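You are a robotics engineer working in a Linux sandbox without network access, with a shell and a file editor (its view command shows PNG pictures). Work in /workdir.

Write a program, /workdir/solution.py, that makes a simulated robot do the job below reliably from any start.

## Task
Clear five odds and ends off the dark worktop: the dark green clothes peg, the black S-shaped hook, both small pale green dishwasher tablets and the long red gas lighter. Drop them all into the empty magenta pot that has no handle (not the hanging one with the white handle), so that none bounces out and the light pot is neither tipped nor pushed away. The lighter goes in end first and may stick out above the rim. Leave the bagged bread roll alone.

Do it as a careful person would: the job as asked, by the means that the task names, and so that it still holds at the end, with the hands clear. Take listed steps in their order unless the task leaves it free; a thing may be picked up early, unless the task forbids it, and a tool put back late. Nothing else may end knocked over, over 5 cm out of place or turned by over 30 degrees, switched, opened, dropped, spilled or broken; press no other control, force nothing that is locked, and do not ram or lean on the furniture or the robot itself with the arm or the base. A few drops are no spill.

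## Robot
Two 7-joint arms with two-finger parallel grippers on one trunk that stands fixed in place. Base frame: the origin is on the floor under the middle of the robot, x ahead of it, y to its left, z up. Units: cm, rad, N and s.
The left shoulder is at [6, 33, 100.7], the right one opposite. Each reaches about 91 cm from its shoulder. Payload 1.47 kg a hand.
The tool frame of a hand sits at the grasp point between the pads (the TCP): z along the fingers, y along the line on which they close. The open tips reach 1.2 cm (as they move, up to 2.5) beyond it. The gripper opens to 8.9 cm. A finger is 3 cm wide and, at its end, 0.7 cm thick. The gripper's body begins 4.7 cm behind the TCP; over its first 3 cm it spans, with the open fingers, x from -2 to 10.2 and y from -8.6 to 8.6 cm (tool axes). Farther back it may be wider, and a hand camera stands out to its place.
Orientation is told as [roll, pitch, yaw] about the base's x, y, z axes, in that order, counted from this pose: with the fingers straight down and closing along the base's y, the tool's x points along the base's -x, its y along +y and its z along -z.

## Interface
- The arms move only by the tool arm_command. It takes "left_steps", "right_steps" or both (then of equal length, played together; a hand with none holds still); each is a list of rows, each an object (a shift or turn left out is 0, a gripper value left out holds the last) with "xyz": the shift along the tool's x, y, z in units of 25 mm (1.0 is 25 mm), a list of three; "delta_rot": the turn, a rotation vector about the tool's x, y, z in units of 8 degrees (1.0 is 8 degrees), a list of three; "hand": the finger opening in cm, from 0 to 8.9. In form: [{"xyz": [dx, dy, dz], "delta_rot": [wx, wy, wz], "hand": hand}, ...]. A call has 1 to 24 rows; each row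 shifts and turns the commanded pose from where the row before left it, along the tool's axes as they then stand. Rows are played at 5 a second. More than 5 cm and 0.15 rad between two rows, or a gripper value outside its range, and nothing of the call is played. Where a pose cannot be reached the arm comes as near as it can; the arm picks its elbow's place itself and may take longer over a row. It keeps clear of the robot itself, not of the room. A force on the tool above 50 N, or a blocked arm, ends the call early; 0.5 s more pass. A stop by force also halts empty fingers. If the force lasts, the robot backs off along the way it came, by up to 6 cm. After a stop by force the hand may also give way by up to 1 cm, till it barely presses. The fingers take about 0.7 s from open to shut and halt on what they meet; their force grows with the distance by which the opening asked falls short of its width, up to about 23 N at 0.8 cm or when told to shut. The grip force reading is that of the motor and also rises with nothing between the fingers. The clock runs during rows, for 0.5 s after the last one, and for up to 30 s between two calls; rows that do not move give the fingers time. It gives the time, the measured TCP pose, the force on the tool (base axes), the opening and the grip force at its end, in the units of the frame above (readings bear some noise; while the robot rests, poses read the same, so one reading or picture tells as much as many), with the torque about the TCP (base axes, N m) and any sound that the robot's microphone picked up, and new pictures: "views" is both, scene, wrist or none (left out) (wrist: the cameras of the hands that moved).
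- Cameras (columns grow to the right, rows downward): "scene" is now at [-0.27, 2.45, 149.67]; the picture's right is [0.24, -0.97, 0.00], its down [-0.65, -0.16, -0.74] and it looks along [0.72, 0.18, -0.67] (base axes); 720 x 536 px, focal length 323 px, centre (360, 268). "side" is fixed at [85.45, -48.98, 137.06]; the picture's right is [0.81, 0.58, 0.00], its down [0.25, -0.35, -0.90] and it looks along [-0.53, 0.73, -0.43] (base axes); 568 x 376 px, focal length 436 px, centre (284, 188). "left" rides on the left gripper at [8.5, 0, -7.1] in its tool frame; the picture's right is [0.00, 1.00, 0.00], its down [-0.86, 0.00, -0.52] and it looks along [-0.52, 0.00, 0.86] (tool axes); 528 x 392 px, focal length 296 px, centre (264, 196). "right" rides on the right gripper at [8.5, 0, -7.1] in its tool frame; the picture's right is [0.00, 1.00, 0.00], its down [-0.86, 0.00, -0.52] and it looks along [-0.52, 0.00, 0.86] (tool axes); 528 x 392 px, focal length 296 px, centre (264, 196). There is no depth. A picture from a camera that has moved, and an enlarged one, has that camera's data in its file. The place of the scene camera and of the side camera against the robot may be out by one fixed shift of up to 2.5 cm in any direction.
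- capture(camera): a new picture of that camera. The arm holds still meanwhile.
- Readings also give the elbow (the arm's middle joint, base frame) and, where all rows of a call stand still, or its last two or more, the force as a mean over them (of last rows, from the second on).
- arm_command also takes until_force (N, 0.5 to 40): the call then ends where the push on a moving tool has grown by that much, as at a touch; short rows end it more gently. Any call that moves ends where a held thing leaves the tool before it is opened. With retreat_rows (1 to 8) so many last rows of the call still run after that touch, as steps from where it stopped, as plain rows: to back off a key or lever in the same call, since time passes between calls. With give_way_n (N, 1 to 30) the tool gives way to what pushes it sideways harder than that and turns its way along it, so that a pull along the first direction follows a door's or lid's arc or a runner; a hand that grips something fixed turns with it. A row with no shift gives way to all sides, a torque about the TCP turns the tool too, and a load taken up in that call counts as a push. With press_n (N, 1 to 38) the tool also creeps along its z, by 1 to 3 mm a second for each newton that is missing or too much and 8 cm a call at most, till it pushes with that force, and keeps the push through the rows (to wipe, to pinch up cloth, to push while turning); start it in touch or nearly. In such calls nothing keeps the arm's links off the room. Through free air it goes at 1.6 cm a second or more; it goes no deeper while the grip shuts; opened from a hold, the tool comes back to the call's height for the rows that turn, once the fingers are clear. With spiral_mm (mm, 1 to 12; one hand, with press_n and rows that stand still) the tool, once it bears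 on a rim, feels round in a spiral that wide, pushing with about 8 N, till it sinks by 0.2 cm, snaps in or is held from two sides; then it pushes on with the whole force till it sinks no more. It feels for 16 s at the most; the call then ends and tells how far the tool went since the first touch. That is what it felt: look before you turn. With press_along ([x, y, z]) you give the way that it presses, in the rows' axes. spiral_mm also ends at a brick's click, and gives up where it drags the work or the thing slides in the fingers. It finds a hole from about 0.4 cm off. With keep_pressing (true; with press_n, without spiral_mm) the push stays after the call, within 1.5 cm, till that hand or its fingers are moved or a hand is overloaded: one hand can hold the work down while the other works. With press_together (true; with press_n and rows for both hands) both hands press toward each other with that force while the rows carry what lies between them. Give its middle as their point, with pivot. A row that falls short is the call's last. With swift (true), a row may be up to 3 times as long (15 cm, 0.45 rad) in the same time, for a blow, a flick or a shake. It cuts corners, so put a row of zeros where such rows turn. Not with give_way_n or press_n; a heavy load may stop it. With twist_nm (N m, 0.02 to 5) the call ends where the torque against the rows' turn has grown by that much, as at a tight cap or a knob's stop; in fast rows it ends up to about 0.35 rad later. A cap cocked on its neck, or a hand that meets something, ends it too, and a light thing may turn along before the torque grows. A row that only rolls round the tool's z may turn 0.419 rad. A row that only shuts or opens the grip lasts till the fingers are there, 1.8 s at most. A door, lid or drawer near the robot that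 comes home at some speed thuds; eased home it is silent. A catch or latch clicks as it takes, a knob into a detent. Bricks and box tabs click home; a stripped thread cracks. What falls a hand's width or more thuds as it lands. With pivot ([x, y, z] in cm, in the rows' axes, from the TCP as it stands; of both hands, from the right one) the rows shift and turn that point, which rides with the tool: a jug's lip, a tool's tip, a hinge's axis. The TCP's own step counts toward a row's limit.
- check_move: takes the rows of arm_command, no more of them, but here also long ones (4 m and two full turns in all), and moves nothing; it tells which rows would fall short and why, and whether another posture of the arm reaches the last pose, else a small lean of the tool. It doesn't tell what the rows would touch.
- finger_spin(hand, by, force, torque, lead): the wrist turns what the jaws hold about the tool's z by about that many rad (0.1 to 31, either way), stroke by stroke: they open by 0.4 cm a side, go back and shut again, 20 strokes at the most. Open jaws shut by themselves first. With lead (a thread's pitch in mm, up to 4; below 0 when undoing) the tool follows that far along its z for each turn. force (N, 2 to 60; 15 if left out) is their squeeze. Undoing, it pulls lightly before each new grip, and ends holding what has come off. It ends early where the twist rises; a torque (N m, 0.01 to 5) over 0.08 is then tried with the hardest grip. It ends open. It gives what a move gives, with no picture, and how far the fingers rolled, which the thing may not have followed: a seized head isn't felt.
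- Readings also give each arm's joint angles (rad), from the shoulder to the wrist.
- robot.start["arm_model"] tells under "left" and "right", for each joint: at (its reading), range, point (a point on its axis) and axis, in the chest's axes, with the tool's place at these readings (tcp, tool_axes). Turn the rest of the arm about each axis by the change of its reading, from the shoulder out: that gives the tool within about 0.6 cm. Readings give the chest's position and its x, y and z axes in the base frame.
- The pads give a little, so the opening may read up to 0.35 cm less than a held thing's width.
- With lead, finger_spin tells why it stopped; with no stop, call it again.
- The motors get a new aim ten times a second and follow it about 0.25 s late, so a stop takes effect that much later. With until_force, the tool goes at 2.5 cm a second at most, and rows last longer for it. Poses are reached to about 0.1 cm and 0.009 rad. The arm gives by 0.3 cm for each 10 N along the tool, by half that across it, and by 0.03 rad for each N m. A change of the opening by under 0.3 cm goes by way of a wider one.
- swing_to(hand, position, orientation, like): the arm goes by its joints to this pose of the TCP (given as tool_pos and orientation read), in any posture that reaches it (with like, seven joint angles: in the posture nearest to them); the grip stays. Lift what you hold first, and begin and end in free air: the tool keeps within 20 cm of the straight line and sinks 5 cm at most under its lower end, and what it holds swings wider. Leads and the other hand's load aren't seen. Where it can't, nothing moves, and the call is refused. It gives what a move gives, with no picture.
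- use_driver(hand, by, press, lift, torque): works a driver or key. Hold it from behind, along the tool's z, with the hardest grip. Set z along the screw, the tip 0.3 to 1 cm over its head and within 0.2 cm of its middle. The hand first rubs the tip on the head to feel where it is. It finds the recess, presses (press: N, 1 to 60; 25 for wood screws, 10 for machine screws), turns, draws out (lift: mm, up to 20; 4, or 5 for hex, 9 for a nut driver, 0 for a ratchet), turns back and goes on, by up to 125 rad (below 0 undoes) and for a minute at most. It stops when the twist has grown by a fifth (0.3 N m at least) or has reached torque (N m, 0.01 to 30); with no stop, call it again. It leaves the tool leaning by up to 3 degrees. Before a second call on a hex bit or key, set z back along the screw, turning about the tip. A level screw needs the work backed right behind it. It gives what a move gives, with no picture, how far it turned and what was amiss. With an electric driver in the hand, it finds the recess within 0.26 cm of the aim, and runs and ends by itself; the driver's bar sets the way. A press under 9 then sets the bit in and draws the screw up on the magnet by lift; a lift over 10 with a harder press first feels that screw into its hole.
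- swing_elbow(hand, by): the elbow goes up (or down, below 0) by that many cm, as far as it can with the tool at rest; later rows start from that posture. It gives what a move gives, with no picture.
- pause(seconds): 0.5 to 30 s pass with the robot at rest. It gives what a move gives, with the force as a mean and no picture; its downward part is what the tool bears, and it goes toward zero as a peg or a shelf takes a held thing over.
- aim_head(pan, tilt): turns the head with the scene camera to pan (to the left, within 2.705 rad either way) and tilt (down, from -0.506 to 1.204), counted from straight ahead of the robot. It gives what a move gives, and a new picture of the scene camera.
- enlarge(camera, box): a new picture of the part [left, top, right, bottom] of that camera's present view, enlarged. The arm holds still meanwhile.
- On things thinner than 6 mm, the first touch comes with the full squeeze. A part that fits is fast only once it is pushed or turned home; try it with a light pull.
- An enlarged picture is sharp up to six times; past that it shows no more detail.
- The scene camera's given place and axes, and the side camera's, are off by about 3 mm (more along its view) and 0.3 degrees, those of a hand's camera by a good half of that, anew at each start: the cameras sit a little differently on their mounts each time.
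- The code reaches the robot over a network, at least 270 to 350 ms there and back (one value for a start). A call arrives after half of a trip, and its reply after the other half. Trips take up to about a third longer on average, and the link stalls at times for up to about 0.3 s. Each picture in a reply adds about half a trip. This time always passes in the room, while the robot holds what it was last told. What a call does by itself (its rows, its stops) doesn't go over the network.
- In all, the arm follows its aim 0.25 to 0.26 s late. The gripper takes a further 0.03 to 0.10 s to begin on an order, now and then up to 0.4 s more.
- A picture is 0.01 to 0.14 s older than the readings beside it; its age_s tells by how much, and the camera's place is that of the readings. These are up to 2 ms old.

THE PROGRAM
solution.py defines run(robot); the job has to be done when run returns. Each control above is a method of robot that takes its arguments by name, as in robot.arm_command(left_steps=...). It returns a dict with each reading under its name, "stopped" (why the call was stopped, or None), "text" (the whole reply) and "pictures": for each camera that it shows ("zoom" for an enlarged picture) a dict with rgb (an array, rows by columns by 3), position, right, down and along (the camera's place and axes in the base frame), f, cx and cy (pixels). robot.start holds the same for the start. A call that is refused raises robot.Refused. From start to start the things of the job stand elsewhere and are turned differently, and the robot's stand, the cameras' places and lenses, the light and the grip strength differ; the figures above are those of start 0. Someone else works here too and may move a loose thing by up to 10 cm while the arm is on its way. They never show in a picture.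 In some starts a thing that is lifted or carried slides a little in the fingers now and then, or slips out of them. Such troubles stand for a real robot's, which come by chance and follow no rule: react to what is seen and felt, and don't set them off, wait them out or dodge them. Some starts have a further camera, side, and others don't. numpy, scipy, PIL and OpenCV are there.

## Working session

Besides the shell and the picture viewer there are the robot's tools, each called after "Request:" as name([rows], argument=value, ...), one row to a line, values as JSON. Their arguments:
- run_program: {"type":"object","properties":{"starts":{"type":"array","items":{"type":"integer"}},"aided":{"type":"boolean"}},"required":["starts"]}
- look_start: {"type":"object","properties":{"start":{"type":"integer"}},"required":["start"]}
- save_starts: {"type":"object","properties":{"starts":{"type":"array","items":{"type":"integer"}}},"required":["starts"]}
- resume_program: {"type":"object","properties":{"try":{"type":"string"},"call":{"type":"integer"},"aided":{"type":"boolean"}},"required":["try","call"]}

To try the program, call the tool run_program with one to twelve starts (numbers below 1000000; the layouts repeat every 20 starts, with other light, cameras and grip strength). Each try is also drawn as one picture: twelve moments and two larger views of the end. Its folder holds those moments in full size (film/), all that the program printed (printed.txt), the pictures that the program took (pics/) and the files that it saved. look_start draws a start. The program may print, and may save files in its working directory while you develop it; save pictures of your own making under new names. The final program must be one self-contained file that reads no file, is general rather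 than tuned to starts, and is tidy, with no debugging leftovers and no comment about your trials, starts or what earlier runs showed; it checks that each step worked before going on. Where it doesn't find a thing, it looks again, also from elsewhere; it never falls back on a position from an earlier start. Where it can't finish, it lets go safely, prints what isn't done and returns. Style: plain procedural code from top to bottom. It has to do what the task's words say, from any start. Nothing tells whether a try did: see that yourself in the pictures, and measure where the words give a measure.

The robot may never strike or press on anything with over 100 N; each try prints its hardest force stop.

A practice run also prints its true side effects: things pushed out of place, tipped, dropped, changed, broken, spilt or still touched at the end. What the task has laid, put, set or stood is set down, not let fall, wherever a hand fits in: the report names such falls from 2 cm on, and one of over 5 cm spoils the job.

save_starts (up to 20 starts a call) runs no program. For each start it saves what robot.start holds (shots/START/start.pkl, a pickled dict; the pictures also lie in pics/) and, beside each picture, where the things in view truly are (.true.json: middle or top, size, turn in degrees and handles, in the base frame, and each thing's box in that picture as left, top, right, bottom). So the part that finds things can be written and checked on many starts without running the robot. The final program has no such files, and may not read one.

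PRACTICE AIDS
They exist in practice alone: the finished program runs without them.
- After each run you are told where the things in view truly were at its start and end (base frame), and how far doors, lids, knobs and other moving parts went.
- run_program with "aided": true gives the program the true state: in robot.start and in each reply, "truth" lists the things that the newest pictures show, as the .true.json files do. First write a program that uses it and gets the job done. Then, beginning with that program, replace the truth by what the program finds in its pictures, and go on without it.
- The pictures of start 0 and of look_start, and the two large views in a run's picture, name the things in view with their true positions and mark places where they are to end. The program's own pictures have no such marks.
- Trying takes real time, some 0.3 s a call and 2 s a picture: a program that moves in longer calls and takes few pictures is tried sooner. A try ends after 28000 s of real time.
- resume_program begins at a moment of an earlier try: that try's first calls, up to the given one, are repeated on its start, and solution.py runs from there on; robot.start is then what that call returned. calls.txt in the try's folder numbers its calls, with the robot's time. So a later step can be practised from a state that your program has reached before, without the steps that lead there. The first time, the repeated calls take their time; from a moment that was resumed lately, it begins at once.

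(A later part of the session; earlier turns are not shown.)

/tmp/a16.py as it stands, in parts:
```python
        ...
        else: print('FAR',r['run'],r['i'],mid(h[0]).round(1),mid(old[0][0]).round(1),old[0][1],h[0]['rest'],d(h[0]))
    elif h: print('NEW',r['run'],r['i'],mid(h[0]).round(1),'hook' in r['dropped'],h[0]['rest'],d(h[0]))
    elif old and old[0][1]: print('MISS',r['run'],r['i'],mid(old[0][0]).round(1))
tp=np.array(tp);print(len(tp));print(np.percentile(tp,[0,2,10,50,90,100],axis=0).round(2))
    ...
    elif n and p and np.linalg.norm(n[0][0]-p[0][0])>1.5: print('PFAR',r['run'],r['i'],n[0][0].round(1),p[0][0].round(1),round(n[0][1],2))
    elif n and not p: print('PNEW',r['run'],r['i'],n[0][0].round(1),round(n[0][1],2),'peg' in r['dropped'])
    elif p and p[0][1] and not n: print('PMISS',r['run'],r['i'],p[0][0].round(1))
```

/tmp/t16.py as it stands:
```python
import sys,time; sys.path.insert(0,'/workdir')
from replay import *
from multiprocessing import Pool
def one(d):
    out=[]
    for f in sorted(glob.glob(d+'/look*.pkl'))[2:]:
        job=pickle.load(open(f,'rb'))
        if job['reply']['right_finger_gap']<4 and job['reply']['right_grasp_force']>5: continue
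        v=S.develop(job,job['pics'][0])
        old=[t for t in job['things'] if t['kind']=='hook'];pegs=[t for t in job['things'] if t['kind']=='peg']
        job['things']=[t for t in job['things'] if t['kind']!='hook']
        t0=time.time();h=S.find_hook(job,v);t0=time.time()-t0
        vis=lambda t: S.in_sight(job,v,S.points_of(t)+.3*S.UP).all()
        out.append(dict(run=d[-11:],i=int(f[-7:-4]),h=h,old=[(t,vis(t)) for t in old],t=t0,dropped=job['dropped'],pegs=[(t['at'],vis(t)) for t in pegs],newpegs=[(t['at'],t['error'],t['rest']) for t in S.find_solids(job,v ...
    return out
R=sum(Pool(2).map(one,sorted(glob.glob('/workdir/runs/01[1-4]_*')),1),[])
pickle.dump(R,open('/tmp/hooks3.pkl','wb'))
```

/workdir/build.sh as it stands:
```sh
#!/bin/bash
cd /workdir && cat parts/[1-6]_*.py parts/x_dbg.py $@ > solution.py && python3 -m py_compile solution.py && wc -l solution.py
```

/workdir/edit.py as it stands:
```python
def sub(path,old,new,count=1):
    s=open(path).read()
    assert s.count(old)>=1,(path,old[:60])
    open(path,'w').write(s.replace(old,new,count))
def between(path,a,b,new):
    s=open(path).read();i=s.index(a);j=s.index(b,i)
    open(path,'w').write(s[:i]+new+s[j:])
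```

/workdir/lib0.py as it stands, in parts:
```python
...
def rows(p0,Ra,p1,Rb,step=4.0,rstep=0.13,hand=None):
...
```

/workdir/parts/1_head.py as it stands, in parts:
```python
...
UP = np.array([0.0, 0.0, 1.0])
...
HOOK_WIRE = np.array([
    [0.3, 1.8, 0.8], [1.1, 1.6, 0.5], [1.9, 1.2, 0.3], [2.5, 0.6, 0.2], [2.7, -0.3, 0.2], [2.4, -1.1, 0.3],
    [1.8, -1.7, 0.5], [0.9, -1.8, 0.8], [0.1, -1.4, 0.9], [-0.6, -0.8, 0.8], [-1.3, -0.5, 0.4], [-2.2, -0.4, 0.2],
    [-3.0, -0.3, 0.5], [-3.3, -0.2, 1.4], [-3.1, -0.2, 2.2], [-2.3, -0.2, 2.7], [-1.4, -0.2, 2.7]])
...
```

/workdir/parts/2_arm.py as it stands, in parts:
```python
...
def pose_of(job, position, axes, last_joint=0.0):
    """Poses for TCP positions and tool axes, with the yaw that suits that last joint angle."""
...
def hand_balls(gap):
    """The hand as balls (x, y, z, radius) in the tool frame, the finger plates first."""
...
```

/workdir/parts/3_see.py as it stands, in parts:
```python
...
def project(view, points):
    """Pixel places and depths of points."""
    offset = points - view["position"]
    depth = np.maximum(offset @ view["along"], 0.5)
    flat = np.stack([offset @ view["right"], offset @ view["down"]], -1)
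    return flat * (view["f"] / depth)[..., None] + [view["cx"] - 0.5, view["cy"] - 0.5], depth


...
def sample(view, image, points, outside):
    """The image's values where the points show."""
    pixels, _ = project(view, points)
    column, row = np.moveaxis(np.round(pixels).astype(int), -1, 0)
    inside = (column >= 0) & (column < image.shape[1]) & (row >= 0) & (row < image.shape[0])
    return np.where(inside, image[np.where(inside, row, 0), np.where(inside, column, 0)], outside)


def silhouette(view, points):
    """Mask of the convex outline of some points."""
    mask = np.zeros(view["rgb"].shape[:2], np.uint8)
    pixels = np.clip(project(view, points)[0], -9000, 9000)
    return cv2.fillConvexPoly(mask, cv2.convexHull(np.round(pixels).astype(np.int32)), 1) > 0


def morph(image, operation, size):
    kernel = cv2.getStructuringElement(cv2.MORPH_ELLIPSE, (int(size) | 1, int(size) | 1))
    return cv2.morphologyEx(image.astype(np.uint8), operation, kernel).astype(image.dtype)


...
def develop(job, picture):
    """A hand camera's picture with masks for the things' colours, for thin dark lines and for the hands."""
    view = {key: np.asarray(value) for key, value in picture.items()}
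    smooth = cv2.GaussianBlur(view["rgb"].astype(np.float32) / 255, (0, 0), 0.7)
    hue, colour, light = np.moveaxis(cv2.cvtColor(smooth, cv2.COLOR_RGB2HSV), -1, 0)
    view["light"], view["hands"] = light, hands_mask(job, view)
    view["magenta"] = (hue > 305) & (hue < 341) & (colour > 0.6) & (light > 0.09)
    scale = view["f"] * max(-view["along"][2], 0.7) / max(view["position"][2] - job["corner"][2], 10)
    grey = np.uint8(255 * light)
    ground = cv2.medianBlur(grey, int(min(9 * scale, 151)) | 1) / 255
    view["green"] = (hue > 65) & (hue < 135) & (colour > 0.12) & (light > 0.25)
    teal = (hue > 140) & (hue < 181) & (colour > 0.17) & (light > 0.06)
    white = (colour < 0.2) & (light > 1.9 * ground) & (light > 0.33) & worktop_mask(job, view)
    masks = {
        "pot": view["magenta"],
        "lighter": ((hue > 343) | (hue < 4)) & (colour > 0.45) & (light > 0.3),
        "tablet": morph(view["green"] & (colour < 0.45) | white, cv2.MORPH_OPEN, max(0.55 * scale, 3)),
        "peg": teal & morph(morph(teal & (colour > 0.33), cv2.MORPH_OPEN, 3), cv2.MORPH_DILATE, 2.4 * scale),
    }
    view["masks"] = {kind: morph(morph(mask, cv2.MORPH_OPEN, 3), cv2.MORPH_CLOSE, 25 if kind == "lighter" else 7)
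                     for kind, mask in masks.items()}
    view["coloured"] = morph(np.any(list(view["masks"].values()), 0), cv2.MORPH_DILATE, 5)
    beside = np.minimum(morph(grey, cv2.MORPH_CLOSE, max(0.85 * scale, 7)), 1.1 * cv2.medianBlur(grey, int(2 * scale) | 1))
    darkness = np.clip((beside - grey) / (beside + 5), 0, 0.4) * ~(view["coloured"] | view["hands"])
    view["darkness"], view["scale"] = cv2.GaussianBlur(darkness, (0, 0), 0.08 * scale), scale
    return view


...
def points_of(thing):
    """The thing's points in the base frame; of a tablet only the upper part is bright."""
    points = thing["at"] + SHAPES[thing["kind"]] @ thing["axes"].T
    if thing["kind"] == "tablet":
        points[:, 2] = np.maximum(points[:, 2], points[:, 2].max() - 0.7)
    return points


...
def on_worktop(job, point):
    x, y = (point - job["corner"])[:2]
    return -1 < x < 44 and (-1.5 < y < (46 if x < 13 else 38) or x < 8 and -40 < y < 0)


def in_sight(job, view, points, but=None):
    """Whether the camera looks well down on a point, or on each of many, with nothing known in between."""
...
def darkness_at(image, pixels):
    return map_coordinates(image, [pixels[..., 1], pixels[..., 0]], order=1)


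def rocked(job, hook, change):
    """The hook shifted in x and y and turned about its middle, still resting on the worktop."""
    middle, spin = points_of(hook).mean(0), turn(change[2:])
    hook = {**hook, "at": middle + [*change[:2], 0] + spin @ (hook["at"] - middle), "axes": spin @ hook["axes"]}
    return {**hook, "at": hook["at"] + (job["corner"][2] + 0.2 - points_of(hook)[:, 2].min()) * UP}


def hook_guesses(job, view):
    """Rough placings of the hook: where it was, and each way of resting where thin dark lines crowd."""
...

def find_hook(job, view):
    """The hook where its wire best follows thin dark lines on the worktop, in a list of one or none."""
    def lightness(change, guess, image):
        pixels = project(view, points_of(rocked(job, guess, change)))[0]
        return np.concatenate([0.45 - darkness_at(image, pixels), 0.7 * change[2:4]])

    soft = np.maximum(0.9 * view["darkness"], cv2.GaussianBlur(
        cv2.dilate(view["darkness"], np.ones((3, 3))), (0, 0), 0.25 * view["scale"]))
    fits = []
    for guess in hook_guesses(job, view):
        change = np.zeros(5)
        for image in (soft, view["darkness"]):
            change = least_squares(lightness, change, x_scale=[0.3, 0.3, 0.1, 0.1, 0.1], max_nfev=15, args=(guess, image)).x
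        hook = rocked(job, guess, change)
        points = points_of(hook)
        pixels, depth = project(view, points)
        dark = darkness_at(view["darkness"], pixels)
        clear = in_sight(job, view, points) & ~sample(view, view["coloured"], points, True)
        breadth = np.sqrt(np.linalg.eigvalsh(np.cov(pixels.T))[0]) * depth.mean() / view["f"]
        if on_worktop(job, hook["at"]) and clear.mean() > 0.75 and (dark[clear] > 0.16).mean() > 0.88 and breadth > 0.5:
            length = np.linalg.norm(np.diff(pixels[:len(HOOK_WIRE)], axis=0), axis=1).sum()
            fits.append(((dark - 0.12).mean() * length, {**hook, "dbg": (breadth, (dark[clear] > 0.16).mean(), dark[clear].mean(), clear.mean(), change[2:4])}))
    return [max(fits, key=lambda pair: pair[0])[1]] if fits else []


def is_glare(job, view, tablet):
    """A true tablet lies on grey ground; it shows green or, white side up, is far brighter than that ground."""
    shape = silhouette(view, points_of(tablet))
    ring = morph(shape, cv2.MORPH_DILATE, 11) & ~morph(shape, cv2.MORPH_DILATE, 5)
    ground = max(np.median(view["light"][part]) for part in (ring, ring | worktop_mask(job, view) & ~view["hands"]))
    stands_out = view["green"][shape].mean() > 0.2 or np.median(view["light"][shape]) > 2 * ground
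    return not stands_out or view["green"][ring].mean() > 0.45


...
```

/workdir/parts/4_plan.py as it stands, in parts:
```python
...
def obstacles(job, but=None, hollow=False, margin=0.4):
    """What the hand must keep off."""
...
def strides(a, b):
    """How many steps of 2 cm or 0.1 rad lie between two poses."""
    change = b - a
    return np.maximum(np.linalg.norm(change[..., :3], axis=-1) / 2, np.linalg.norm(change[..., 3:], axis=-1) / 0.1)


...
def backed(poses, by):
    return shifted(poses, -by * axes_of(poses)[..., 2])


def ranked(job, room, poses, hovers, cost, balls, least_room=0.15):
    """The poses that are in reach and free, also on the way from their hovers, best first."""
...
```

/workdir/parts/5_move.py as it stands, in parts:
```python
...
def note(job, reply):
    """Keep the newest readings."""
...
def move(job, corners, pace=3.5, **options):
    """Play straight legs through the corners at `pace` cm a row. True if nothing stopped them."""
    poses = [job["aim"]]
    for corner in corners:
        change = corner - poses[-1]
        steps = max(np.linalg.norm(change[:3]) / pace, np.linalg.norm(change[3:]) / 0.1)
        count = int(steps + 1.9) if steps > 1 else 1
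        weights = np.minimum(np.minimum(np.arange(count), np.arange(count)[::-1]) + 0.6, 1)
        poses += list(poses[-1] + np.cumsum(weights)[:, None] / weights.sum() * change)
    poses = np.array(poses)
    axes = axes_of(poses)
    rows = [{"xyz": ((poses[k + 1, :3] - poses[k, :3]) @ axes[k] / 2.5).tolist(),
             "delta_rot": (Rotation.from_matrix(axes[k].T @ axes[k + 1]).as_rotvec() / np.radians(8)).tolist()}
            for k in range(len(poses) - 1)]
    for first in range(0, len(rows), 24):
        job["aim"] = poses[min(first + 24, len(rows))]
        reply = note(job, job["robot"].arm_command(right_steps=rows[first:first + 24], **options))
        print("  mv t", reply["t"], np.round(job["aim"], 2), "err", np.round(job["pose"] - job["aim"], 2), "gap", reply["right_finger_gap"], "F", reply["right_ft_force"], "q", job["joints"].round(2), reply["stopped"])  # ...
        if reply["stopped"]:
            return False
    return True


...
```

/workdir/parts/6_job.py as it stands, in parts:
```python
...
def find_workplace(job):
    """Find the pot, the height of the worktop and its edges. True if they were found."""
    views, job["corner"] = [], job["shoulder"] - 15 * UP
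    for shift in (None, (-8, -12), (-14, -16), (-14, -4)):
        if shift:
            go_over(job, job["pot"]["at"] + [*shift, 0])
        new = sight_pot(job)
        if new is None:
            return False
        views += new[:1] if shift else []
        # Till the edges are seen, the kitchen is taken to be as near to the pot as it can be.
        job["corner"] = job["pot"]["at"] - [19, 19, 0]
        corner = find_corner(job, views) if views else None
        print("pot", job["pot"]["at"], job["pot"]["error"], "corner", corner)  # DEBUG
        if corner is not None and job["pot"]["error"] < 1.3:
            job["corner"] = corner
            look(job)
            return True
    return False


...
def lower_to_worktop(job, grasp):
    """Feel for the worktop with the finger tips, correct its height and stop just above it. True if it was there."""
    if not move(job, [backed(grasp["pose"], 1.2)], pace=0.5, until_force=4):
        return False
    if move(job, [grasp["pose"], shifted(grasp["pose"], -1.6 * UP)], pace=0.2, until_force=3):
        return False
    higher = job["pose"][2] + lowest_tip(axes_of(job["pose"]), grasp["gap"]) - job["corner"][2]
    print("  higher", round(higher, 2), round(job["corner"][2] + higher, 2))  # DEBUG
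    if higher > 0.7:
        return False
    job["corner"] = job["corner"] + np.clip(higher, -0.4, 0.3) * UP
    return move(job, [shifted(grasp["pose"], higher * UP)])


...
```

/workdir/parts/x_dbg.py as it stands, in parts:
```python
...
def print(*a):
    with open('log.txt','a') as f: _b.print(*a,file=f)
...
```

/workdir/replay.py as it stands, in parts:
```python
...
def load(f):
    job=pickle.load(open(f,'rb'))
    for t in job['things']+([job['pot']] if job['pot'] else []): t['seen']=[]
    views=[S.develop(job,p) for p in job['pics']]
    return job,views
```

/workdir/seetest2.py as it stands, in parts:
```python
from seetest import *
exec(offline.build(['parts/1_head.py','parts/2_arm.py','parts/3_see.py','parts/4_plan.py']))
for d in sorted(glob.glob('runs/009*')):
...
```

```bash
cd /workdir && cat > /tmp/e.py <<'E'
from edit import *
p='parts/3_see.py'
sub(p,'''    white = (colour''','''    off_deep_teal = cv2.distanceTransform(np.uint8(~morph(teal & (colour > 0.33), cv2.MORPH_OPEN, 3)), cv2.DIST_L2, 3)
    white = (colour''')
sub(p,'''"peg": teal & morph(morph(teal & (colour > 0.33), cv2.MORPH_OPEN, 3), cv2.MORPH_DILATE, 2.4 * scale),''','''"peg": teal & (off_deep_teal < 4.5 * scale),''')
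between(p,'def find_hook(job, view):','def is_glare','''def looks_like_wire(job, view, hook):
    """Whether the view shows dark wire all along the hook, and not just the shadow round a coloured thing."""
    points = points_of(hook)
    pixels, depth = project(view, points)
    clear = in_sight(job, view, points) & ~sample(view, view["coloured"], points, True)
    breadth = np.sqrt(np.linalg.eigvalsh(np.cov(pixels.T))[0]) * depth.mean() / view["f"]
    if clear.mean() < 0.75 or breadth < 0.5 or view["coloured"][silhouette(view, points)].mean() > 0.15:
        return False
    return np.percentile(darkness_at(view["darkness"], pixels[clear]), 12) > (0.16 if hook["rest"] == 0 else 0.25)


def find_hook(job, view):
    """The hook where its wire best follows thin dark lines on the worktop, in a list of one or none."""
    def lightness(change, guess, image):
        pixels = project(view, points_of(rocked(job, guess, change)))[0]
        return np.concatenate([0.45 - darkness_at(image, pixels), 0.7 * change[2:4]])

    def dark_length(hook):
        pixels = project(view, points_of(hook))[0]
        length = np.linalg.norm(np.diff(pixels[:len(HOOK_WIRE)], axis=0), axis=1).sum()
        return length * (darkness_at(view["darkness"], pixels).mean() - 0.12)

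    widened = cv2.GaussianBlur(cv2.dilate(view["darkness"], np.ones((3, 3))), (0, 0), 0.25 * view["scale"])
    hooks = []
    for guess in hook_guesses(job, view):
        change = np.zeros(5)
        for image in (np.maximum(0.9 * view["darkness"], widened), view["darkness"]):
            change = least_squares(lightness, change, x_scale=[0.3, 0.3, 0.1, 0.1, 0.1], max_nfev=15, args=(guess, image)).x
        hooks.append(rocked(job, guess, change))
    hooks = [hook for hook in hooks if on_worktop(job, hook["at"]) and looks_like_wire(job, view, hook)]
    return sorted(hooks, key=dark_length)[-1:]


''')
E
cat edit.py; PYTHONPATH=. python3 /tmp/e.py && ./build.sh && sed -i "s/d=lambda x:.*/d=lambda x:[]/; s/    elif h: print/    elif h and (r['i']>3 and r['run'] not in ('011_start46','014_start58')): print/; s/elif n and not p:/elif n and not p and r['i']>4:/; s/elif old and old\[0\]\[1\]/elif old and old[0][1] and not h/" /tmp/a16.py && time python3 /tmp/t16.py && python3 /tmp/a16.py
```

```text
def sub(path,old,new,count=1):
    s=open(path).read()
    assert s.count(old)>=1,(path,old[:60])
    open(path,'w').write(s.replace(old,new,count))
def between(path,a,b,new):
    s=open(path).read();i=s.index(a);j=s.index(b,i)
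    open(path,'w').write(s[:i]+new+s[j:])
1376 solution.py
520 time mean/max 1.1758687574129838 6.1893086433410645
NEW 012_start53 10 [58.  -3.3 87.4] False 0 []
FAR 013_start54 11 [51.7 -4.1 87.8] [49.4  0.3 87.4] True 0 []
NEW 013_start57 10 [54.3  0.3 87.4] False 0 []
NEW 014_start50 11 [70.9 -6.7 87.7] False 0 []
NEW 014_start50 13 [70.9 -6.6 87.9] False 0 []
NEW 014_start50 14 [70.8 -6.9 87.4] False 0 []
NEW 014_start54 12 [49.3 -4.  87.5] False 0 []
NEW 014_start54 14 [49.2 -4.  87.4] False 0 []
NEW 014_start54 16 [49.2 -4.1 87.4] False 0 []
NEW 014_start54 17 [49.2 -4.6 87.5] False 0 []
MISS 014_start58 7 [54.5  0.  87.4]
109
[[0.03]
 [0.05]
 [0.1 ]
 [0.2 ]
 [0.46]
 [1.08]]
PNEW 014_start41 6 [ 59.2 -10.   86.5] 0.15 False
PNEW 014_start41 9 [ 59.  -10.   86.5] 0.17 False
PNEW 014_start41 11 [ 59.  -10.   86.5] 0.2 False
PNEW 014_start41 14 [ 59.  -10.   86.5] 0.2 False
PNEW 014_start41 17 [ 59.  -10.   86.5] 0.16 False
PNEW 014_start41 19 [ 58.9 -10.   86.5] 0.38 False
PNEW 014_start41 28 [62.6 -6.8 87.1] 0.41 False
PNEW 014_start44 6 [52.9 15.8 87.1] 0.43 False
PFAR 014_start44 8 [50.9 15.8 87.2] [52.8 15.8 87. ] 0.88
PNEW 014_start47 6 [65.7 -0.7 87. ] 0.74 False
PNEW 014_start47 7 [65.5 -0.4 87.2] 0.49 False
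PNEW 014_start50 6 [51.6  8.2 86.5] 0.28 False
PNEW 014_start54 6 [50.6 -6.7 86.5] 0.23 False
PNEW 014_start58 8 [54.9  1.7 87.3] 0.42 False
real	5m48.945s
user	9m29.980s
sys	0m33.977s
```

```bash
cd /workdir && cp -r parts parts_v4 && cat > /tmp/e.py <<'E'
from edit import *
p='parts/6_job.py'
sub(p,'''    job["corner"] = job["corner"] + np.clip(higher, -0.4, 0.3) * UP
''','''    job["levels"].append(job["corner"][2] + higher)
    job["corner"] = np.append(job["corner"][:2], np.median(job["levels"]))
''')
sub(p,'''            job["corner"] = corner
''','''            job["corner"], job["levels"] = corner, [corner[2]]
''')
p='parts/5_move.py'
sub(p,'''        job["aim"] = poses[min(first + 24, len(rows))]
        reply = note(job, job["robot"].arm_command(right_steps=rows[first:first + 24], **options))
''','''        try:
            reply = job["robot"].arm_command(right_steps=rows[first:first + 24], **options)
        except job["robot"].Refused:
            return False
        job["aim"] = poses[min(first + 24, len(rows))]
        note(job, reply)
''')
E
PYTHONPATH=. python3 /tmp/e.py && ./build.sh && cat > /tmp/f.py <<'E'
import sys;sys.path.insert(0,'/workdir')
from replay import *
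import scipy;print(scipy.__version__,np.__version__,cv2.__version__)
job,views=load('runs/013_start55/look005.pkl');job['misses']=[job['aim']]
e=np.zeros((0,3));p=S.pose_of(job,e,np.zeros((0,3,3)));print(p.shape)
print(S.ranked(job,S.obstacles(job),p,S.backed(p,8),np.zeros(0),S.hand_balls(3)))
print(S.strides(p,job['aim']))
E
python3 /tmp/f.py
```

```text
1381 solution.py
1.16.1 2.3.5 4.12.0
(0, 6)
[]
[]
```

```bash
cd /workdir && ./build.sh && grep -n "levels" parts/*.py && sed -n 14,40p parts/5_move.py && ls runs | tail -8
```

```text
1381 solution.py
parts/6_job.py:184:            job["corner"], job["levels"] = corner, [corner[2]]
parts/6_job.py:229:    job["levels"].append(job["corner"][2] + higher)
parts/6_job.py:230:    job["corner"] = np.append(job["corner"][:2], np.median(job["levels"]))
def move(job, corners, pace=3.5, **options):
    """Play straight legs through the corners at `pace` cm a row. True if nothing stopped them."""
    poses = [job["aim"]]
    for corner in corners:
        change = corner - poses[-1]
        steps = max(np.linalg.norm(change[:3]) / pace, np.linalg.norm(change[3:]) / 0.1)
        count = int(steps + 1.9) if steps > 1 else 1
        weights = np.minimum(np.minimum(np.arange(count), np.arange(count)[::-1]) + 0.6, 1)
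        poses += list(poses[-1] + np.cumsum(weights)[:, None] / weights.sum() * change)
    poses = np.array(poses)
    axes = axes_of(poses)
    rows = [{"xyz": ((poses[k + 1, :3] - poses[k, :3]) @ axes[k] / 2.5).tolist(),
             "delta_rot": (Rotation.from_matrix(axes[k].T @ axes[k + 1]).as_rotvec() / np.radians(8)).tolist()}
            for k in range(len(poses) - 1)]
    for first in range(0, len(rows), 24):
        try:
            reply = job["robot"].arm_command(right_steps=rows[first:first + 24], **options)
        except job["robot"].Refused:
            return False
        job["aim"] = poses[min(first + 24, len(rows))]
        note(job, reply)
        print("  mv t", reply["t"], np.round(job["aim"], 2), "err", np.round(job["pose"] - job["aim"], 2), "gap", reply["right_finger_gap"], "F", reply["right_ft_force"], "q", job["joints"].round(2), reply["stopped"])  # DEBUG
        if reply["stopped"]:
            return False
    return True


013_start66
013_start73
014_start41
014_start44
014_start47
014_start50
014_start54
014_start58
```

Request:
run_program(starts=[60,61,62,63,64,65,67,68,69,70])

```text
start 60: the program ran to its end; ended at 285 s after 137 calls; force stops 0; side effects: scrap pot was pushed out of place; picture: runs/015_start60/film.png
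truly, at the start (base frame, cm): green peg middle [57.4, 1.2, 87.2], turned -12.0 degrees; magenta pot middle [63.0, 9.0, 92.3], turned -90.0 degrees; dishwasher tablet middle [54.7, 14.7, 87.2], turned 3.0 degrees; black S-hook middle [48.9, 5.2, 87.4], turned 1.0 degrees; dishwasher tablet middle [56.2, -6.6, 87.2], turned 12.0 degrees; red gas lighter middle [49.1, -3.0, 96.5], turned 146.0 degrees; lighter's button middle [50.1, -2.2, 95.8], slid to -0.0 (shut 0.0, open 0.3); terracotta mug middle [64.7, 26.0, 108.5], turned -2.0 degrees; wooden paddle board middle [58.2, 37.5, 103.2], turned -90.0 degrees; peg's jaw middle [57.6, 1.2, 88.0], turned to -0.0 degrees (shut 0.0, open 30.0); thin wooden board middle [60.4, 42.3, 101.8], turned -90.0 degrees; small steel bowl middle [72.5, 36.3, 114.7], turned -90.0 degrees; black and white mug middle [67.0, 37.2, 98.1], turned -102.0 degrees
truly, at the end (base frame, cm): green peg middle [63.0, 8.5, 87.6], turned 63.0 degrees; magenta pot middle [64.0, 8.4, 92.3], turned -57.0 degrees; dishwasher tablet middle [61.7, 9.8, 88.7], turned -123.0 degrees; black S-hook middle [64.4, 9.2, 87.9], turned 42.0 degrees; dishwasher tablet middle [65.7, 8.1, 88.5], turned 83.0 degrees; red gas lighter middle [66.1, 6.6, 98.9], turned 98.0 degrees; wooden paddle board middle [58.2, 37.5, 103.2], turned -90.0 degrees; bread roll in a bag middle [50.8, 43.2, 88.8]; thin wooden board middle [60.4, 42.3, 101.8], turned -90.0 degrees; terracotta mug middle [64.7, 26.0, 108.5], turned -2.0 degrees; peg's jaw middle [63.0, 8.7, 88.4], turned to -0.0 degrees (shut 0.0, open 30.0); dishwasher start button middle [43.5, -0.8, 73.0], slid to -0.0 (shut 0.0, open 0.3); dishwasher program dial middle [42.9, 39.0, 73.5], turned to 0.0 degrees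 (shut 0.0, open 180.0); black and white mug middle [67.0, 37.2, 98.1], turned -102.0 degrees; washing-up liquid middle [76.6, 12.4, 98.8], turned -24.0 degrees; steel plate middle [67.9, 46.8, 117.9], turned -128.0 degrees
truly, parts that move: lighter's button slides from 0 (shut) to 3 (open) mm: -0 at the start, -0 to -0 on the way, -0 at the end; peg's jaw turns from 0 (shut) to 30 (open) degrees: -0 at the start, -0 to -0 on the way, -0 at the end; dishwasher program dial turns from 0 (shut) to 180 (open) degrees: 0 at the start, 0 to 0 on the way, 0 at the end; dishwasher start button slides from 0 (shut) to 3 (open) mm: -0 at the start, -0 to -0 on the way, -0 at the end; tap spout turns from 0 (shut) to 22 (open) degrees: 0 at the start, 0 to 0 on the way, 0 at the end
Not done: still on the worktop: ['lighter'] not found: []

start 61: the program ran to its end; ended at 266 s after 142 calls; force stops 0; side effects: none; picture: runs/015_start61/film.png
truly, at the start (base frame, cm): green peg middle [59.1, -9.8, 87.2], turned -91.0 degrees; magenta pot middle [70.7, 2.5, 92.3], turned -122.0 degrees; dishwasher tablet middle [62.8, 14.1, 87.2], turned 175.0 degrees; black S-hook middle [58.9, 0.2, 87.4], turned 1.0 degrees; dishwasher tablet middle [70.6, -11.0, 87.2], turned -159.0 degrees; red gas lighter middle [84.1, -2.9, 96.5], turned 50.0 degrees; wooden paddle board middle [68.2, 32.5, 103.2], turned -90.0 degrees; terracotta mug middle [74.7, 21.0, 108.5], turned -2.0 degrees; peg's jaw middle [59.1, -10.0, 88.0], turned to -0.0 degrees (shut 0.0, open 30.0); thin wooden board middle [70.4, 37.3, 101.8], turned -90.0 degrees
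truly, at the end (base frame, cm): green peg middle [70.8, 2.9, 89.3], turned -106.0 degrees; magenta pot middle [70.7, 2.7, 92.3], turned -122.0 degrees; dishwasher tablet middle [68.8, 3.4, 88.8], turned 164.0 degrees; black S-hook middle [71.1, 2.8, 87.9], turned 47.0 degrees; dishwasher tablet middle [70.3, 1.2, 87.8], turned 160.0 degrees; red gas lighter middle [69.7, 4.8, 95.7], turned 33.0 degrees; lighter's button middle [70.1, 3.4, 95.6], slid to -0.0 (shut 0.0, open 0.3); peg's jaw middle [71.4, 2.5, 89.8], turned to -0.0 degrees (shut 0.0, open 30.0); bread roll in a bag middle [60.7, 38.2, 88.8]; dishwasher start button middle [53.5, -5.8, 73.0], slid to -0.0 (shut 0.0, open 0.3); wooden paddle board middle [68.2, 32.5, 103.2], turned -90.0 degrees; thin wooden board middle [70.4, 37.3, 101.8], turned -90.0 degrees; terracotta mug middle [74.7, 21.0, 108.5], turned -2.0 degrees; washing-up liquid middle [86.6, 7.4, 98.8], turned -24.0 degrees; dishwasher program dial middle [52.9, 34.0, 73.5], turned to 0.0 degrees (shut 0.0, open 180.0); tap spout middle [95.3, -24.2, 96.2], turned to 0.0 degrees (shut 0.0, open 22.0)
truly, parts that move: peg's jaw turns from 0 (shut) to 30 (open) degrees: -0 at the start, -0 to -0 on the way, -0 at the end; dishwasher program dial turns from 0 (shut) to 180 (open) degrees: 0 at the start, 0 to 0 on the way, 0 at the end; lighter's button slides from 0 (shut) to 3 (open) mm: -0 at the start, -0 to -0 on the way, -0 at the end; dishwasher start button slides from 0 (shut) to 3 (open) mm: -0 at the start, -0 to -0 on the way, -0 at the end; tap spout turns from 0 (shut) to 22 (open) degrees: 0 at the start, 0 to 0 on the way, 0 at the end; tap knob turns from 0 (shut) to 85 (open) degrees: 0 at the start, 0 to 0 on the way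, 0 at the end; water stop cock turns from 0 (shut) to 90 (open) degrees: 90 at the start, 90 to 90 on the way, 90 at the end
Done: all five things are in the pot.

start 62: the program ran to its end; ended at 267 s after 137 calls; force stops 0; side effects: none; picture: runs/015_start62/film.png
truly, at the start (base frame, cm): green peg middle [60.7, 10.8, 87.2], turned 91.0 degrees; magenta pot middle [64.7, -2.8, 92.3], turned -45.0 degrees; dishwasher tablet middle [51.9, 12.3, 87.2], turned 136.0 degrees; black S-hook middle [53.9, 5.2, 87.4], turned 1.0 degrees; dishwasher tablet middle [51.9, -7.7, 87.2], turned 23.0 degrees; red gas lighter middle [80.7, -1.7, 96.5], turned 74.0 degrees; terracotta mug middle [69.7, 26.0, 108.5], turned -2.0 degrees; peg's jaw middle [60.7, 11.0, 88.0], turned to -0.0 degrees (shut 0.0, open 30.0); wooden paddle board middle [63.2, 37.5, 103.2], turned -90.0 degrees; thin wooden board middle [65.4, 42.3, 101.8], turned -90.0 degrees
truly, at the end (base frame, cm): green peg middle [65.6, -4.0, 87.6], turned 39.0 degrees; magenta pot middle [64.7, -2.8, 92.3], turned -45.0 degrees; dishwasher tablet middle [64.9, -1.1, 87.6], turned 83.0 degrees; black S-hook middle [65.5, -3.0, 89.3], turned 40.0 degrees; dishwasher tablet middle [63.2, -2.1, 89.4], turned 84.0 degrees; red gas lighter middle [66.3, -2.0, 95.7], turned 42.0 degrees; lighter's button middle [66.6, -3.4, 95.3], slid to -0.0 (shut 0.0, open 0.3); peg's jaw middle [65.7, -3.9, 88.4], turned to -0.0 degrees (shut 0.0, open 30.0); wooden paddle board middle [63.2, 37.5, 103.2], turned -90.0 degrees; bread roll in a bag middle [55.8, 43.2, 88.8]; thin wooden board middle [65.4, 42.3, 101.8], turned -90.0 degrees; dishwasher start button middle [48.5, -0.8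, 73.0], slid to -0.0 (shut 0.0, open 0.3); terracotta mug middle [69.7, 26.0, 108.5], turned -2.0 degrees; dishwasher program dial middle [47.9, 39.0, 73.5], turned to 0.0 degrees (shut 0.0, open 180.0); washing-up liquid middle [81.6, 12.4, 98.8], turned -24.0 degrees; tap spout middle [90.3, -19.3, 96.2], turned to 0.0 degrees (shut 0.0, open 22.0)
truly, parts that move: peg's jaw turns from 0 (shut) to 30 (open) degrees: -0 at the start, -0 to -0 on the way, -0 at the end; dishwasher program dial turns from 0 (shut) to 180 (open) degrees: 0 at the start, 0 to 0 on the way, 0 at the end; lighter's button slides from 0 (shut) to 3 (open) mm: -0 at the start, -0 to -0 on the way, -0 at the end; dishwasher start button slides from 0 (shut) to 3 (open) mm: -0 at the start, -0 to -0 on the way, -0 at the end; tap spout turns from 0 (shut) to 22 (open) degrees: 0 at the start, 0 to 0 on the way, 0 at the end
Done: all five things are in the pot.

start 63: the program ran to its end; ended at 284 s after 135 calls; force stops 0; side effects: none; picture: runs/015_start63/film.png
truly, at the start (base frame, cm): green peg middle [55.5, 11.1, 87.2], turned -86.0 degrees; magenta pot middle [63.0, 4.0, 92.3], turned -90.0 degrees; dishwasher tablet middle [47.5, 16.5, 87.2], turned -75.0 degrees; black S-hook middle [48.9, 0.2, 87.4], turned 1.0 degrees; dishwasher tablet middle [48.1, 9.6, 87.2], turned -142.0 degrees; red gas lighter middle [72.8, -2.0, 96.5], turned -116.0 degrees; terracotta mug middle [64.7, 21.0, 108.5], turned -2.0 degrees; wooden paddle board middle [58.2, 32.5, 103.2], turned -90.0 degrees; thin wooden board middle [60.4, 37.3, 101.8], turned -90.0 degrees; steel plate middle [67.9, 41.8, 117.9], turned -128.0 degrees; small steel bowl middle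 [72.5, 31.3, 114.7], turned -90.0 degrees; peg's jaw middle [55.5, 10.9, 88.0], turned to -0.0 degrees (shut 0.0, open 30.0); bread roll in a bag middle [50.8, 38.2, 88.8]; black and white mug middle [67.0, 32.2, 98.1], turned -102.0 degrees
truly, at the end (base frame, cm): green peg middle [63.3, 4.8, 87.5], turned 7.0 degrees; magenta pot middle [63.0, 4.0, 92.3], turned -90.0 degrees; dishwasher tablet middle [63.9, 5.4, 89.5], turned -21.0 degrees; black S-hook middle [64.3, 3.9, 88.3], turned 2.0 degrees; dishwasher tablet middle [62.9, 2.3, 88.2], turned 179.0 degrees; red gas lighter middle [64.4, 2.5, 95.6], turned -145.0 degrees; wooden paddle board middle [58.2, 32.5, 103.2], turned -90.0 degrees; bread roll in a bag middle [50.8, 38.2, 88.8]; lighter's button middle [63.9, 3.9, 95.6], slid to -0.0 (shut 0.0, open 0.3); thin wooden board middle [60.4, 37.3, 101.8], turned -90.0 degrees; terracotta mug middle [64.7, 21.0, 108.5], turned -2.0 degrees; peg's jaw middle [63.4, 5.6, 87.5], turned to -0.0 degrees (shut 0.0, open 30.0); dishwasher program dial middle [42.9, 34.0, 73.5], turned to 0.0 degrees (shut 0.0, open 180.0); black and white mug middle [67.0, 32.2, 98.1], turned -102.0 degrees; dishwasher start button middle [43.5, -5.8, 73.0], slid to -0.0 (shut 0.0, open 0.3); steel plate middle [67.9, 41.8, 117.9], turned -128.0 degrees
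truly, parts that move: peg's jaw turns from 0 (shut) to 30 (open) degrees: -0 at the start, -0 to -0 on the way, -0 at the end; dishwasher program dial turns from 0 (shut) to 180 (open) degrees: 0 at the start, 0 to 0 on the way, 0 at the end; dishwasher power button slides from 0 (shut) to 3 (open) mm: -0 at the start, -0 to -0 on the way, -0 at the end; lighter's button slides from 0 (shut) to 3 (open) mm: -0 at the start, -0 to -0 on the way, -0 at the end; dishwasher start button slides from 0 (shut) to 3 (open) mm: -0 at the start, -0 to -0 on the way, -0 at the end; tap spout turns from 0 (shut) to 22 (open) degrees: 0 at the start, 0 to 0 on the way, 0 at the end
Done: all five things are in the pot.

start 64: the program ran to its end; ended at 293 s after 147 calls; force stops 0; side effects: none; picture: runs/015_start64/film.png
truly, at the start (base frame, cm): green peg middle [50.3, 16.3, 87.2], turned -58.0 degrees; magenta pot middle [61.9, 2.7, 92.3], turned 142.0 degrees; dishwasher tablet middle [56.6, 13.9, 87.2], turned 77.0 degrees; black S-hook middle [48.9, 0.2, 87.4], turned 1.0 degrees; dishwasher tablet middle [49.1, -11.8, 87.2], turned -160.0 degrees; red gas lighter middle [68.9, -10.3, 96.5], turned 143.0 degrees; terracotta mug middle [64.7, 21.0, 108.5], turned -2.0 degrees; wooden paddle board middle [58.2, 32.5, 103.2], turned -90.0 degrees
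truly, at the end (base frame, cm): green peg middle [62.2, 3.3, 87.5], turned 31.0 degrees; magenta pot middle [61.9, 2.7, 92.3], turned 142.0 degrees; dishwasher tablet middle [60.7, 4.0, 88.7], turned 49.0 degrees; black S-hook middle [62.5, 1.4, 88.1], turned 100.0 degrees; dishwasher tablet middle [63.0, 1.4, 88.6], turned 148.0 degrees; red gas lighter middle [62.7, 4.3, 95.8], turned -114.0 degrees; wooden paddle board middle [58.2, 32.5, 103.2], turned -90.0 degrees; bread roll in a bag middle [50.8, 38.2, 88.8]; lighter's button middle [61.6, 5.1, 95.3], slid to -0.0 (shut 0.0, open 0.3); thin wooden board middle [60.4, 37.3, 101.8], turned -90.0 degrees; peg's jaw middle [61.9, 4.1, 87.5], turned to -0.0 degrees (shut 0.0, open 30.0); terracotta mug middle [64.7, 21.0, 108.5], turned -2.0 degrees; dishwasher program dial middle [42.9, 34.0, 73.5], turned to 0.0 degrees (shut 0.0, open 180.0); black and white mug middle [67.0, 32.2, 98.1], turned -102.0 degrees; dishwasher start button middle [43.5, -5.8, 73.0], slid to -0.0 (shut 0.0, open 0.3); steel plate middle [67.9, 41.8, 117.9], turned -128.0 degrees
truly, parts that move: peg's jaw turns from 0 (shut) to 30 (open) degrees: -0 at the start, -0 to -0 on the way, -0 at the end; dishwasher program dial turns from 0 (shut) to 180 (open) degrees: 0 at the start, 0 to 0 on the way, 0 at the end; dishwasher power button slides from 0 (shut) to 3 (open) mm: -0 at the start, -0 to -0 on the way, -0 at the end; dishwasher start button slides from 0 (shut) to 3 (open) mm: -0 at the start, -0 to -0 on the way, -0 at the end; tap spout turns from 0 (shut) to 22 (open) degrees: 0 at the start, 0 to 0 on the way, 0 at the end; lighter's button slides from 0 (shut) to 3 (open) mm: -0 at the start, -0 to -0 on the way, -0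 at the end; tap knob turns from 0 (shut) to 85 (open) degrees: 0 at the start, 0 to 0 on the way, 0 at the end
Done: all five things are in the pot.

start 65: the program ran to its end; ended at 242 s after 132 calls; force stops 0; side effects: none; picture: runs/015_start65/film.png
truly, at the start (base frame, cm): green peg middle [59.6, 15.5, 87.2], turned -113.0 degrees; magenta pot middle [68.0, 9.0, 92.3], turned -90.0 degrees; dishwasher tablet middle [52.8, 20.1, 87.2], turned 46.0 degrees; black S-hook middle [53.9, 5.2, 87.4], turned 1.0 degrees; dishwasher tablet middle [62.3, -5.2, 87.2], turned 86.0 degrees; red gas lighter middle [79.6, 0.1, 96.5], turned -75.0 degrees; terracotta mug middle [69.7, 26.0, 108.5], turned -2.0 degrees; wooden paddle board middle [63.2, 37.5, 103.2], turned -90.0 degrees
truly, at the end (base frame, cm): green peg middle [68.5, 7.7, 87.6], turned -165.0 degrees; magenta pot middle [68.0, 9.2, 92.3], turned -93.0 degrees; dishwasher tablet middle [66.5, 8.3, 88.9], turned -60.0 degrees; black S-hook middle [68.6, 10.6, 87.9], turned -113.0 degrees; dishwasher tablet middle [66.5, 10.9, 88.5], turned -140.0 degrees; red gas lighter middle [66.4, 7.9, 95.5], turned -45.0 degrees; lighter's button middle [65.7, 7.7, 94.3], slid to -0.0 (shut 0.0, open 0.3); peg's jaw middle [68.3, 7.6, 88.4], turned to -0.0 degrees (shut 0.0, open 30.0); wooden paddle board middle [63.2, 37.5, 103.2], turned -90.0 degrees; bread roll in a bag middle [55.8, 43.2, 88.8]; thin wooden board middle [65.4, 42.3, 101.8], turned -90.0 degrees; dishwasher start button middle [48.5, -0.8, 73.0], slid to -0.0 (shut 0.0, open 0.3); terracotta mug middle [69.7, 26.0, 108.5], turned -2.0 degrees; dishwasher program dial middle [47.9, 39.0, 73.5], turned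 to 0.0 degrees (shut 0.0, open 180.0); washing-up liquid middle [81.6, 12.4, 98.8], turned -24.0 degrees; tap spout middle [90.3, -19.3, 96.2], turned to 0.0 degrees (shut 0.0, open 22.0)
truly, parts that move: peg's jaw turns from 0 (shut) to 30 (open) degrees: -0 at the start, -0 to -0 on the way, -0 at the end; dishwasher program dial turns from 0 (shut) to 180 (open) degrees: 0 at the start, 0 to 0 on the way, 0 at the end; lighter's button slides from 0 (shut) to 3 (open) mm: -0 at the start, -0 to -0 on the way, -0 at the end; dishwasher start button slides from 0 (shut) to 3 (open) mm: -0 at the start, -0 to -0 on the way, -0 at the end; tap spout turns from 0 (shut) to 22 (open) degrees: 0 at the start, 0 to 0 on the way, 0 at the end; water stop cock turns from 0 (shut) to 90 (open) degrees: 90 at the start, 90 to 90 on the way, 90 at the end
Done: all five things are in the pot.

start 67: the program ran to its end; ended at 260 s after 136 calls; force stops 0; side effects: none; picture: runs/015_start67/film.png
truly, at the start (base frame, cm): green peg middle [64.6, -6.7, 87.2], turned 164.0 degrees; magenta pot middle [69.1, 8.7, 92.3], turned -8.0 degrees; dishwasher tablet middle [59.0, 10.3, 87.2], turned 16.0 degrees; black S-hook middle [53.9, 0.2, 87.4], turned 1.0 degrees; dishwasher tablet middle [52.0, -13.0, 87.2], turned 34.0 degrees; red gas lighter middle [73.8, -9.6, 96.5], turned -127.0 degrees
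truly, at the end (base frame, cm): green peg middle [70.3, 7.8, 87.5], turned 54.0 degrees; magenta pot middle [69.1, 8.7, 92.3], turned -8.0 degrees; dishwasher tablet middle [70.5, 9.5, 89.2], turned -105.0 degrees; black S-hook middle [67.8, 9.4, 88.1], turned 150.0 degrees; dishwasher tablet middle [67.6, 9.2, 88.2], turned -55.0 degrees; red gas lighter middle [66.1, 8.3, 96.4], turned -91.0 degrees; wooden paddle board middle [63.2, 32.5, 103.2], turned -90.0 degrees; bread roll in a bag middle [55.8, 38.2, 88.8]; thin wooden board middle [65.4, 37.3, 101.8], turned -90.0 degrees; peg's jaw middle [69.8, 8.4, 87.5], turned to -0.0 degrees (shut 0.0, open 30.0); dishwasher start button middle [48.5, -5.8, 73.0], slid to -0.0 (shut 0.0, open 0.3); terracotta mug middle [69.7, 21.0, 108.5], turned -2.0 degrees; dishwasher program dial middle [47.9, 34.0, 73.5], turned to 0.0 degrees (shut 0.0, open 180.0); washing-up liquid middle [81.6, 7.4, 98.8], turned -24.0 degrees; tap spout middle [90.3, -24.3, 96.2], turned to 0.0 degrees (shut 0.0, open 22.0); black and white mug middle [72.0, 32.2, 98.1], turned -102.0 degrees
truly, parts that move: dishwasher program dial turns from 0 (shut) to 180 (open) degrees: 0 at the start, 0 to 0 on the way, 0 at the end; lighter's button slides from 0 (shut) to 3 (open) mm: -0 at the start, -0 to -0 on the way, -0 at the end; peg's jaw turns from 0 (shut) to 30 (open) degrees: -0 at the start, -0 to -0 on the way, -0 at the end; dishwasher start button slides from 0 (shut) to 3 (open) mm: -0 at the start, -0 to -0 on the way, -0 at the end; tap spout turns from 0 (shut) to 22 (open) degrees: 0 at the start, 0 to 0 on the way, 0 at the end; tap knob turns from 0 (shut) to 85 (open) degrees: 0 at the start, 0 to 0 on the way, 0 at the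 end
Done: all five things are in the pot.

start 68: the program ran to its end; ended at 276 s after 136 calls; force stops 0; side effects: none; picture: runs/015_start68/film.png
truly, at the start (base frame, cm): green peg middle [60.5, 9.7, 87.2], turned 48.0 degrees; magenta pot middle [74.0, 1.6, 92.3], turned 171.0 degrees; dishwasher tablet middle [68.4, 13.6, 87.2], turned -121.0 degrees; black S-hook middle [58.9, 0.2, 87.4], turned 1.0 degrees; dishwasher tablet middle [62.2, -8.8, 87.2], turned -51.0 degrees; red gas lighter middle [69.8, -11.0, 96.5], turned -78.0 degrees
truly, at the end (base frame, cm): green peg middle [74.9, 0.2, 87.6], turned 33.0 degrees; magenta pot middle [74.0, 1.6, 92.3], turned 171.0 degrees; dishwasher tablet middle [73.6, 3.6, 88.9], turned -100.0 degrees; black S-hook middle [74.4, 3.0, 87.8], turned 82.0 degrees; dishwasher tablet middle [75.0, 1.8, 88.8], turned 1.0 degrees; red gas lighter middle [75.6, 0.5, 95.7], turned -50.0 degrees; lighter's button middle [74.2, 0.0, 95.6], slid to -0.0 (shut 0.0, open 0.3); peg's jaw middle [75.0, 0.2, 88.4], turned to -0.0 degrees (shut 0.0, open 30.0); bread roll in a bag middle [60.8, 38.2, 88.8]; dishwasher start button middle [53.5, -5.8, 73.0], slid to -0.0 (shut 0.0, open 0.3); wooden paddle board middle [68.2, 32.5, 103.2], turned -90.0 degrees; terracotta mug middle [74.7, 21.0, 108.5], turned -2.0 degrees; washing-up liquid middle [86.6, 7.4, 98.8], turned -24.0 degrees; thin wooden board middle [70.4, 37.3, 101.8], turned -90.0 degrees; tap spout middle [95.3, -24.3, 96.2], turned to 0.0 degrees (shut 0.0, open 22.0); dishwasher program dial middle [52.9, 34.0, 73.5], turned to 0.0 degrees (shut 0.0, open 180.0)
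truly, parts that move: peg's jaw turns from 0 (shut) to 30 (open) degrees: -0 at the start, -0 to -0 on the way, -0 at the end; dishwasher program dial turns from 0 (shut) to 180 (open) degrees: 0 at the start, 0 to 0 on the way, 0 at the end; lighter's button slides from 0 (shut) to 3 (open) mm: -0 at the start, -0 to -0 on the way, -0 at the end; dishwasher start button slides from 0 (shut) to 3 (open) mm: -0 at the start, -0 to -0 on the way, -0 at the end; tap spout turns from 0 (shut) to 22 (open) degrees: 0 at the start, 0 to 0 on the way, 0 at the end; tap knob turns from 0 (shut) to 85 (open) degrees: 0 at the start, 0 to 0 on the way, 0 at the end; water stop cock turns from 0 (shut) to 90 (open) degrees: 90 at the start, 90 to 90 on the way, 90 at the end
Done: all five things are in the pot.

start 69: the program ran to its end; ended at 256 s after 133 calls; force stops 0; side effects: none; picture: runs/015_start69/film.png
truly, at the start (base frame, cm): green peg middle [59.6, 15.6, 87.2], turned 16.0 degrees; magenta pot middle [64.3, 5.4, 92.3], turned 14.0 degrees; dishwasher tablet middle [52.6, 19.6, 87.2], turned -91.0 degrees; black S-hook middle [53.9, 5.2, 87.4], turned 1.0 degrees; dishwasher tablet middle [61.3, -7.2, 87.2], turned 117.0 degrees; red gas lighter middle [73.6, -1.4, 96.5], turned -109.0 degrees
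truly, at the end (base frame, cm): green peg middle [64.7, 3.9, 87.6], turned 15.0 degrees; magenta pot middle [64.3, 5.4, 92.3], turned 14.0 degrees; dishwasher tablet middle [62.9, 6.4, 88.7], turned -74.0 degrees; black S-hook middle [65.6, 6.2, 88.5], turned 54.0 degrees; dishwasher tablet middle [64.7, 7.7, 89.0], turned -41.0 degrees; red gas lighter middle [65.6, 7.0, 95.6], turned -31.0 degrees; lighter's button middle [64.5, 6.0, 95.8], slid to -0.0 (shut 0.0, open 0.3); peg's jaw middle [64.9, 3.9, 88.4], turned to -0.0 degrees (shut 0.0, open 30.0); wooden paddle board middle [63.2, 37.5, 103.2], turned -90.0 degrees; bread roll in a bag middle [55.8, 43.2, 88.8]; thin wooden board middle [65.4, 42.3, 101.8], turned -90.0 degrees; dishwasher start button middle [48.5, -0.8, 73.0], slid to -0.0 (shut 0.0, open 0.3); terracotta mug middle [69.7, 26.0, 108.5], turned -2.0 degrees; dishwasher program dial middle [47.9, 39.0, 73.5], turned to 0.0 degrees (shut 0.0, open 180.0); washing-up liquid middle [81.6, 12.4, 98.8], turned -24.0 degrees; tap spout middle [90.3, -19.3, 96.2], turned to 0.0 degrees (shut 0.0, open 22.0)
truly, parts that move: peg's jaw turns from 0 (shut) to 30 (open) degrees: -0 at the start, -0 to -0 on the way, -0 at the end; dishwasher program dial turns from 0 (shut) to 180 (open) degrees: 0 at the start, 0 to 0 on the way, 0 at the end; lighter's button slides from 0 (shut) to 3 (open) mm: -0 at the start, -0 to -0 on the way, -0 at the end; dishwasher start button slides from 0 (shut) to 3 (open) mm: -0 at the start, -0 to -0 on the way, -0 at the end; tap spout turns from 0 (shut) to 22 (open) degrees: 0 at the start, 0 to 0 on the way, 0 at the end; tap knob turns from 0 (shut) to 85 (open) degrees: 0 at the start, 0 to 0 on the way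, 0 at the end
Done: all five things are in the pot.

start 70: the program ran to its end; ended at 259 s after 134 calls; force stops 0; side effects: none; picture: runs/015_start70/film.png
truly, at the start (base frame, cm): green peg middle [54.4, 10.9, 87.2], turned 67.0 degrees; magenta pot middle [68.0, 8.1, 92.3], turned -115.0 degrees; dishwasher tablet middle [55.0, 17.0, 87.2], turned -90.0 degrees; black S-hook middle [53.9, 0.2, 87.4], turned 1.0 degrees; dishwasher tablet middle [63.1, -7.7, 87.2], turned -37.0 degrees; red gas lighter middle [75.7, -7.3, 96.5], turned -176.0 degrees; terracotta mug middle [69.7, 21.0, 108.5], turned -2.0 degrees; wooden paddle board middle [63.2, 32.5, 103.2], turned -90.0 degrees; peg's jaw middle [54.5, 11.1, 88.0], turned to -0.0 degrees (shut 0.0, open 30.0); thin wooden board middle [65.4, 37.3, 101.8], turned -90.0 degrees
truly, at the end (base frame, cm): green peg middle [67.6, 7.6, 87.6], turned 38.0 degrees; magenta pot middle [68.0, 8.1, 92.3], turned -115.0 degrees; dishwasher tablet middle [69.5, 6.9, 88.3], turned 139.0 degrees; black S-hook middle [68.4, 9.8, 88.6], turned 77.0 degrees; dishwasher tablet middle [67.0, 9.9, 89.0], turned -14.0 degrees; red gas lighter middle [65.3, 9.7, 96.7], turned -132.0 degrees; wooden paddle board middle [63.2, 32.5, 103.2], turned -90.0 degrees; bread roll in a bag middle [55.7, 38.2, 88.8]; peg's jaw middle [67.7, 7.8, 88.4], turned to -0.0 degrees (shut 0.0, open 30.0); thin wooden board middle [65.4, 37.3, 101.8], turned -90.0 degrees; dishwasher start button middle [48.5, -5.8, 73.0], slid to -0.0 (shut 0.0, open 0.3); terracotta mug middle [69.7, 21.0, 108.5], turned -2.0 degrees; dishwasher program dial middle [47.9, 34.0, 73.5], turned to 0.0 degrees (shut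 0.0, open 180.0); washing-up liquid middle [81.6, 7.4, 98.8], turned -24.0 degrees; tap spout middle [90.3, -24.2, 96.2], turned to 0.0 degrees (shut 0.0, open 22.0); black and white mug middle [72.0, 32.2, 98.1], turned -102.0 degrees
truly, parts that move: peg's jaw turns from 0 (shut) to 30 (open) degrees: -0 at the start, -0 to -0 on the way, -0 at the end; dishwasher program dial turns from 0 (shut) to 180 (open) degrees: 0 at the start, 0 to 0 on the way, 0 at the end; dishwasher power button slides from 0 (shut) to 3 (open) mm: -0 at the start, -0 to -0 on the way, -0 at the end; lighter's button slides from 0 (shut) to 3 (open) mm: -0 at the start, -0 to -0 on the way, -0 at the end; dishwasher start button slides from 0 (shut) to 3 (open) mm: -0 at the start, -0 to -0 on the way, -0 at the end; tap spout turns from 0 (shut) to 22 (open) degrees: 0 at the start, 0 to 0 on the way, 0 at the end
Done: all five things are in the pot.
```

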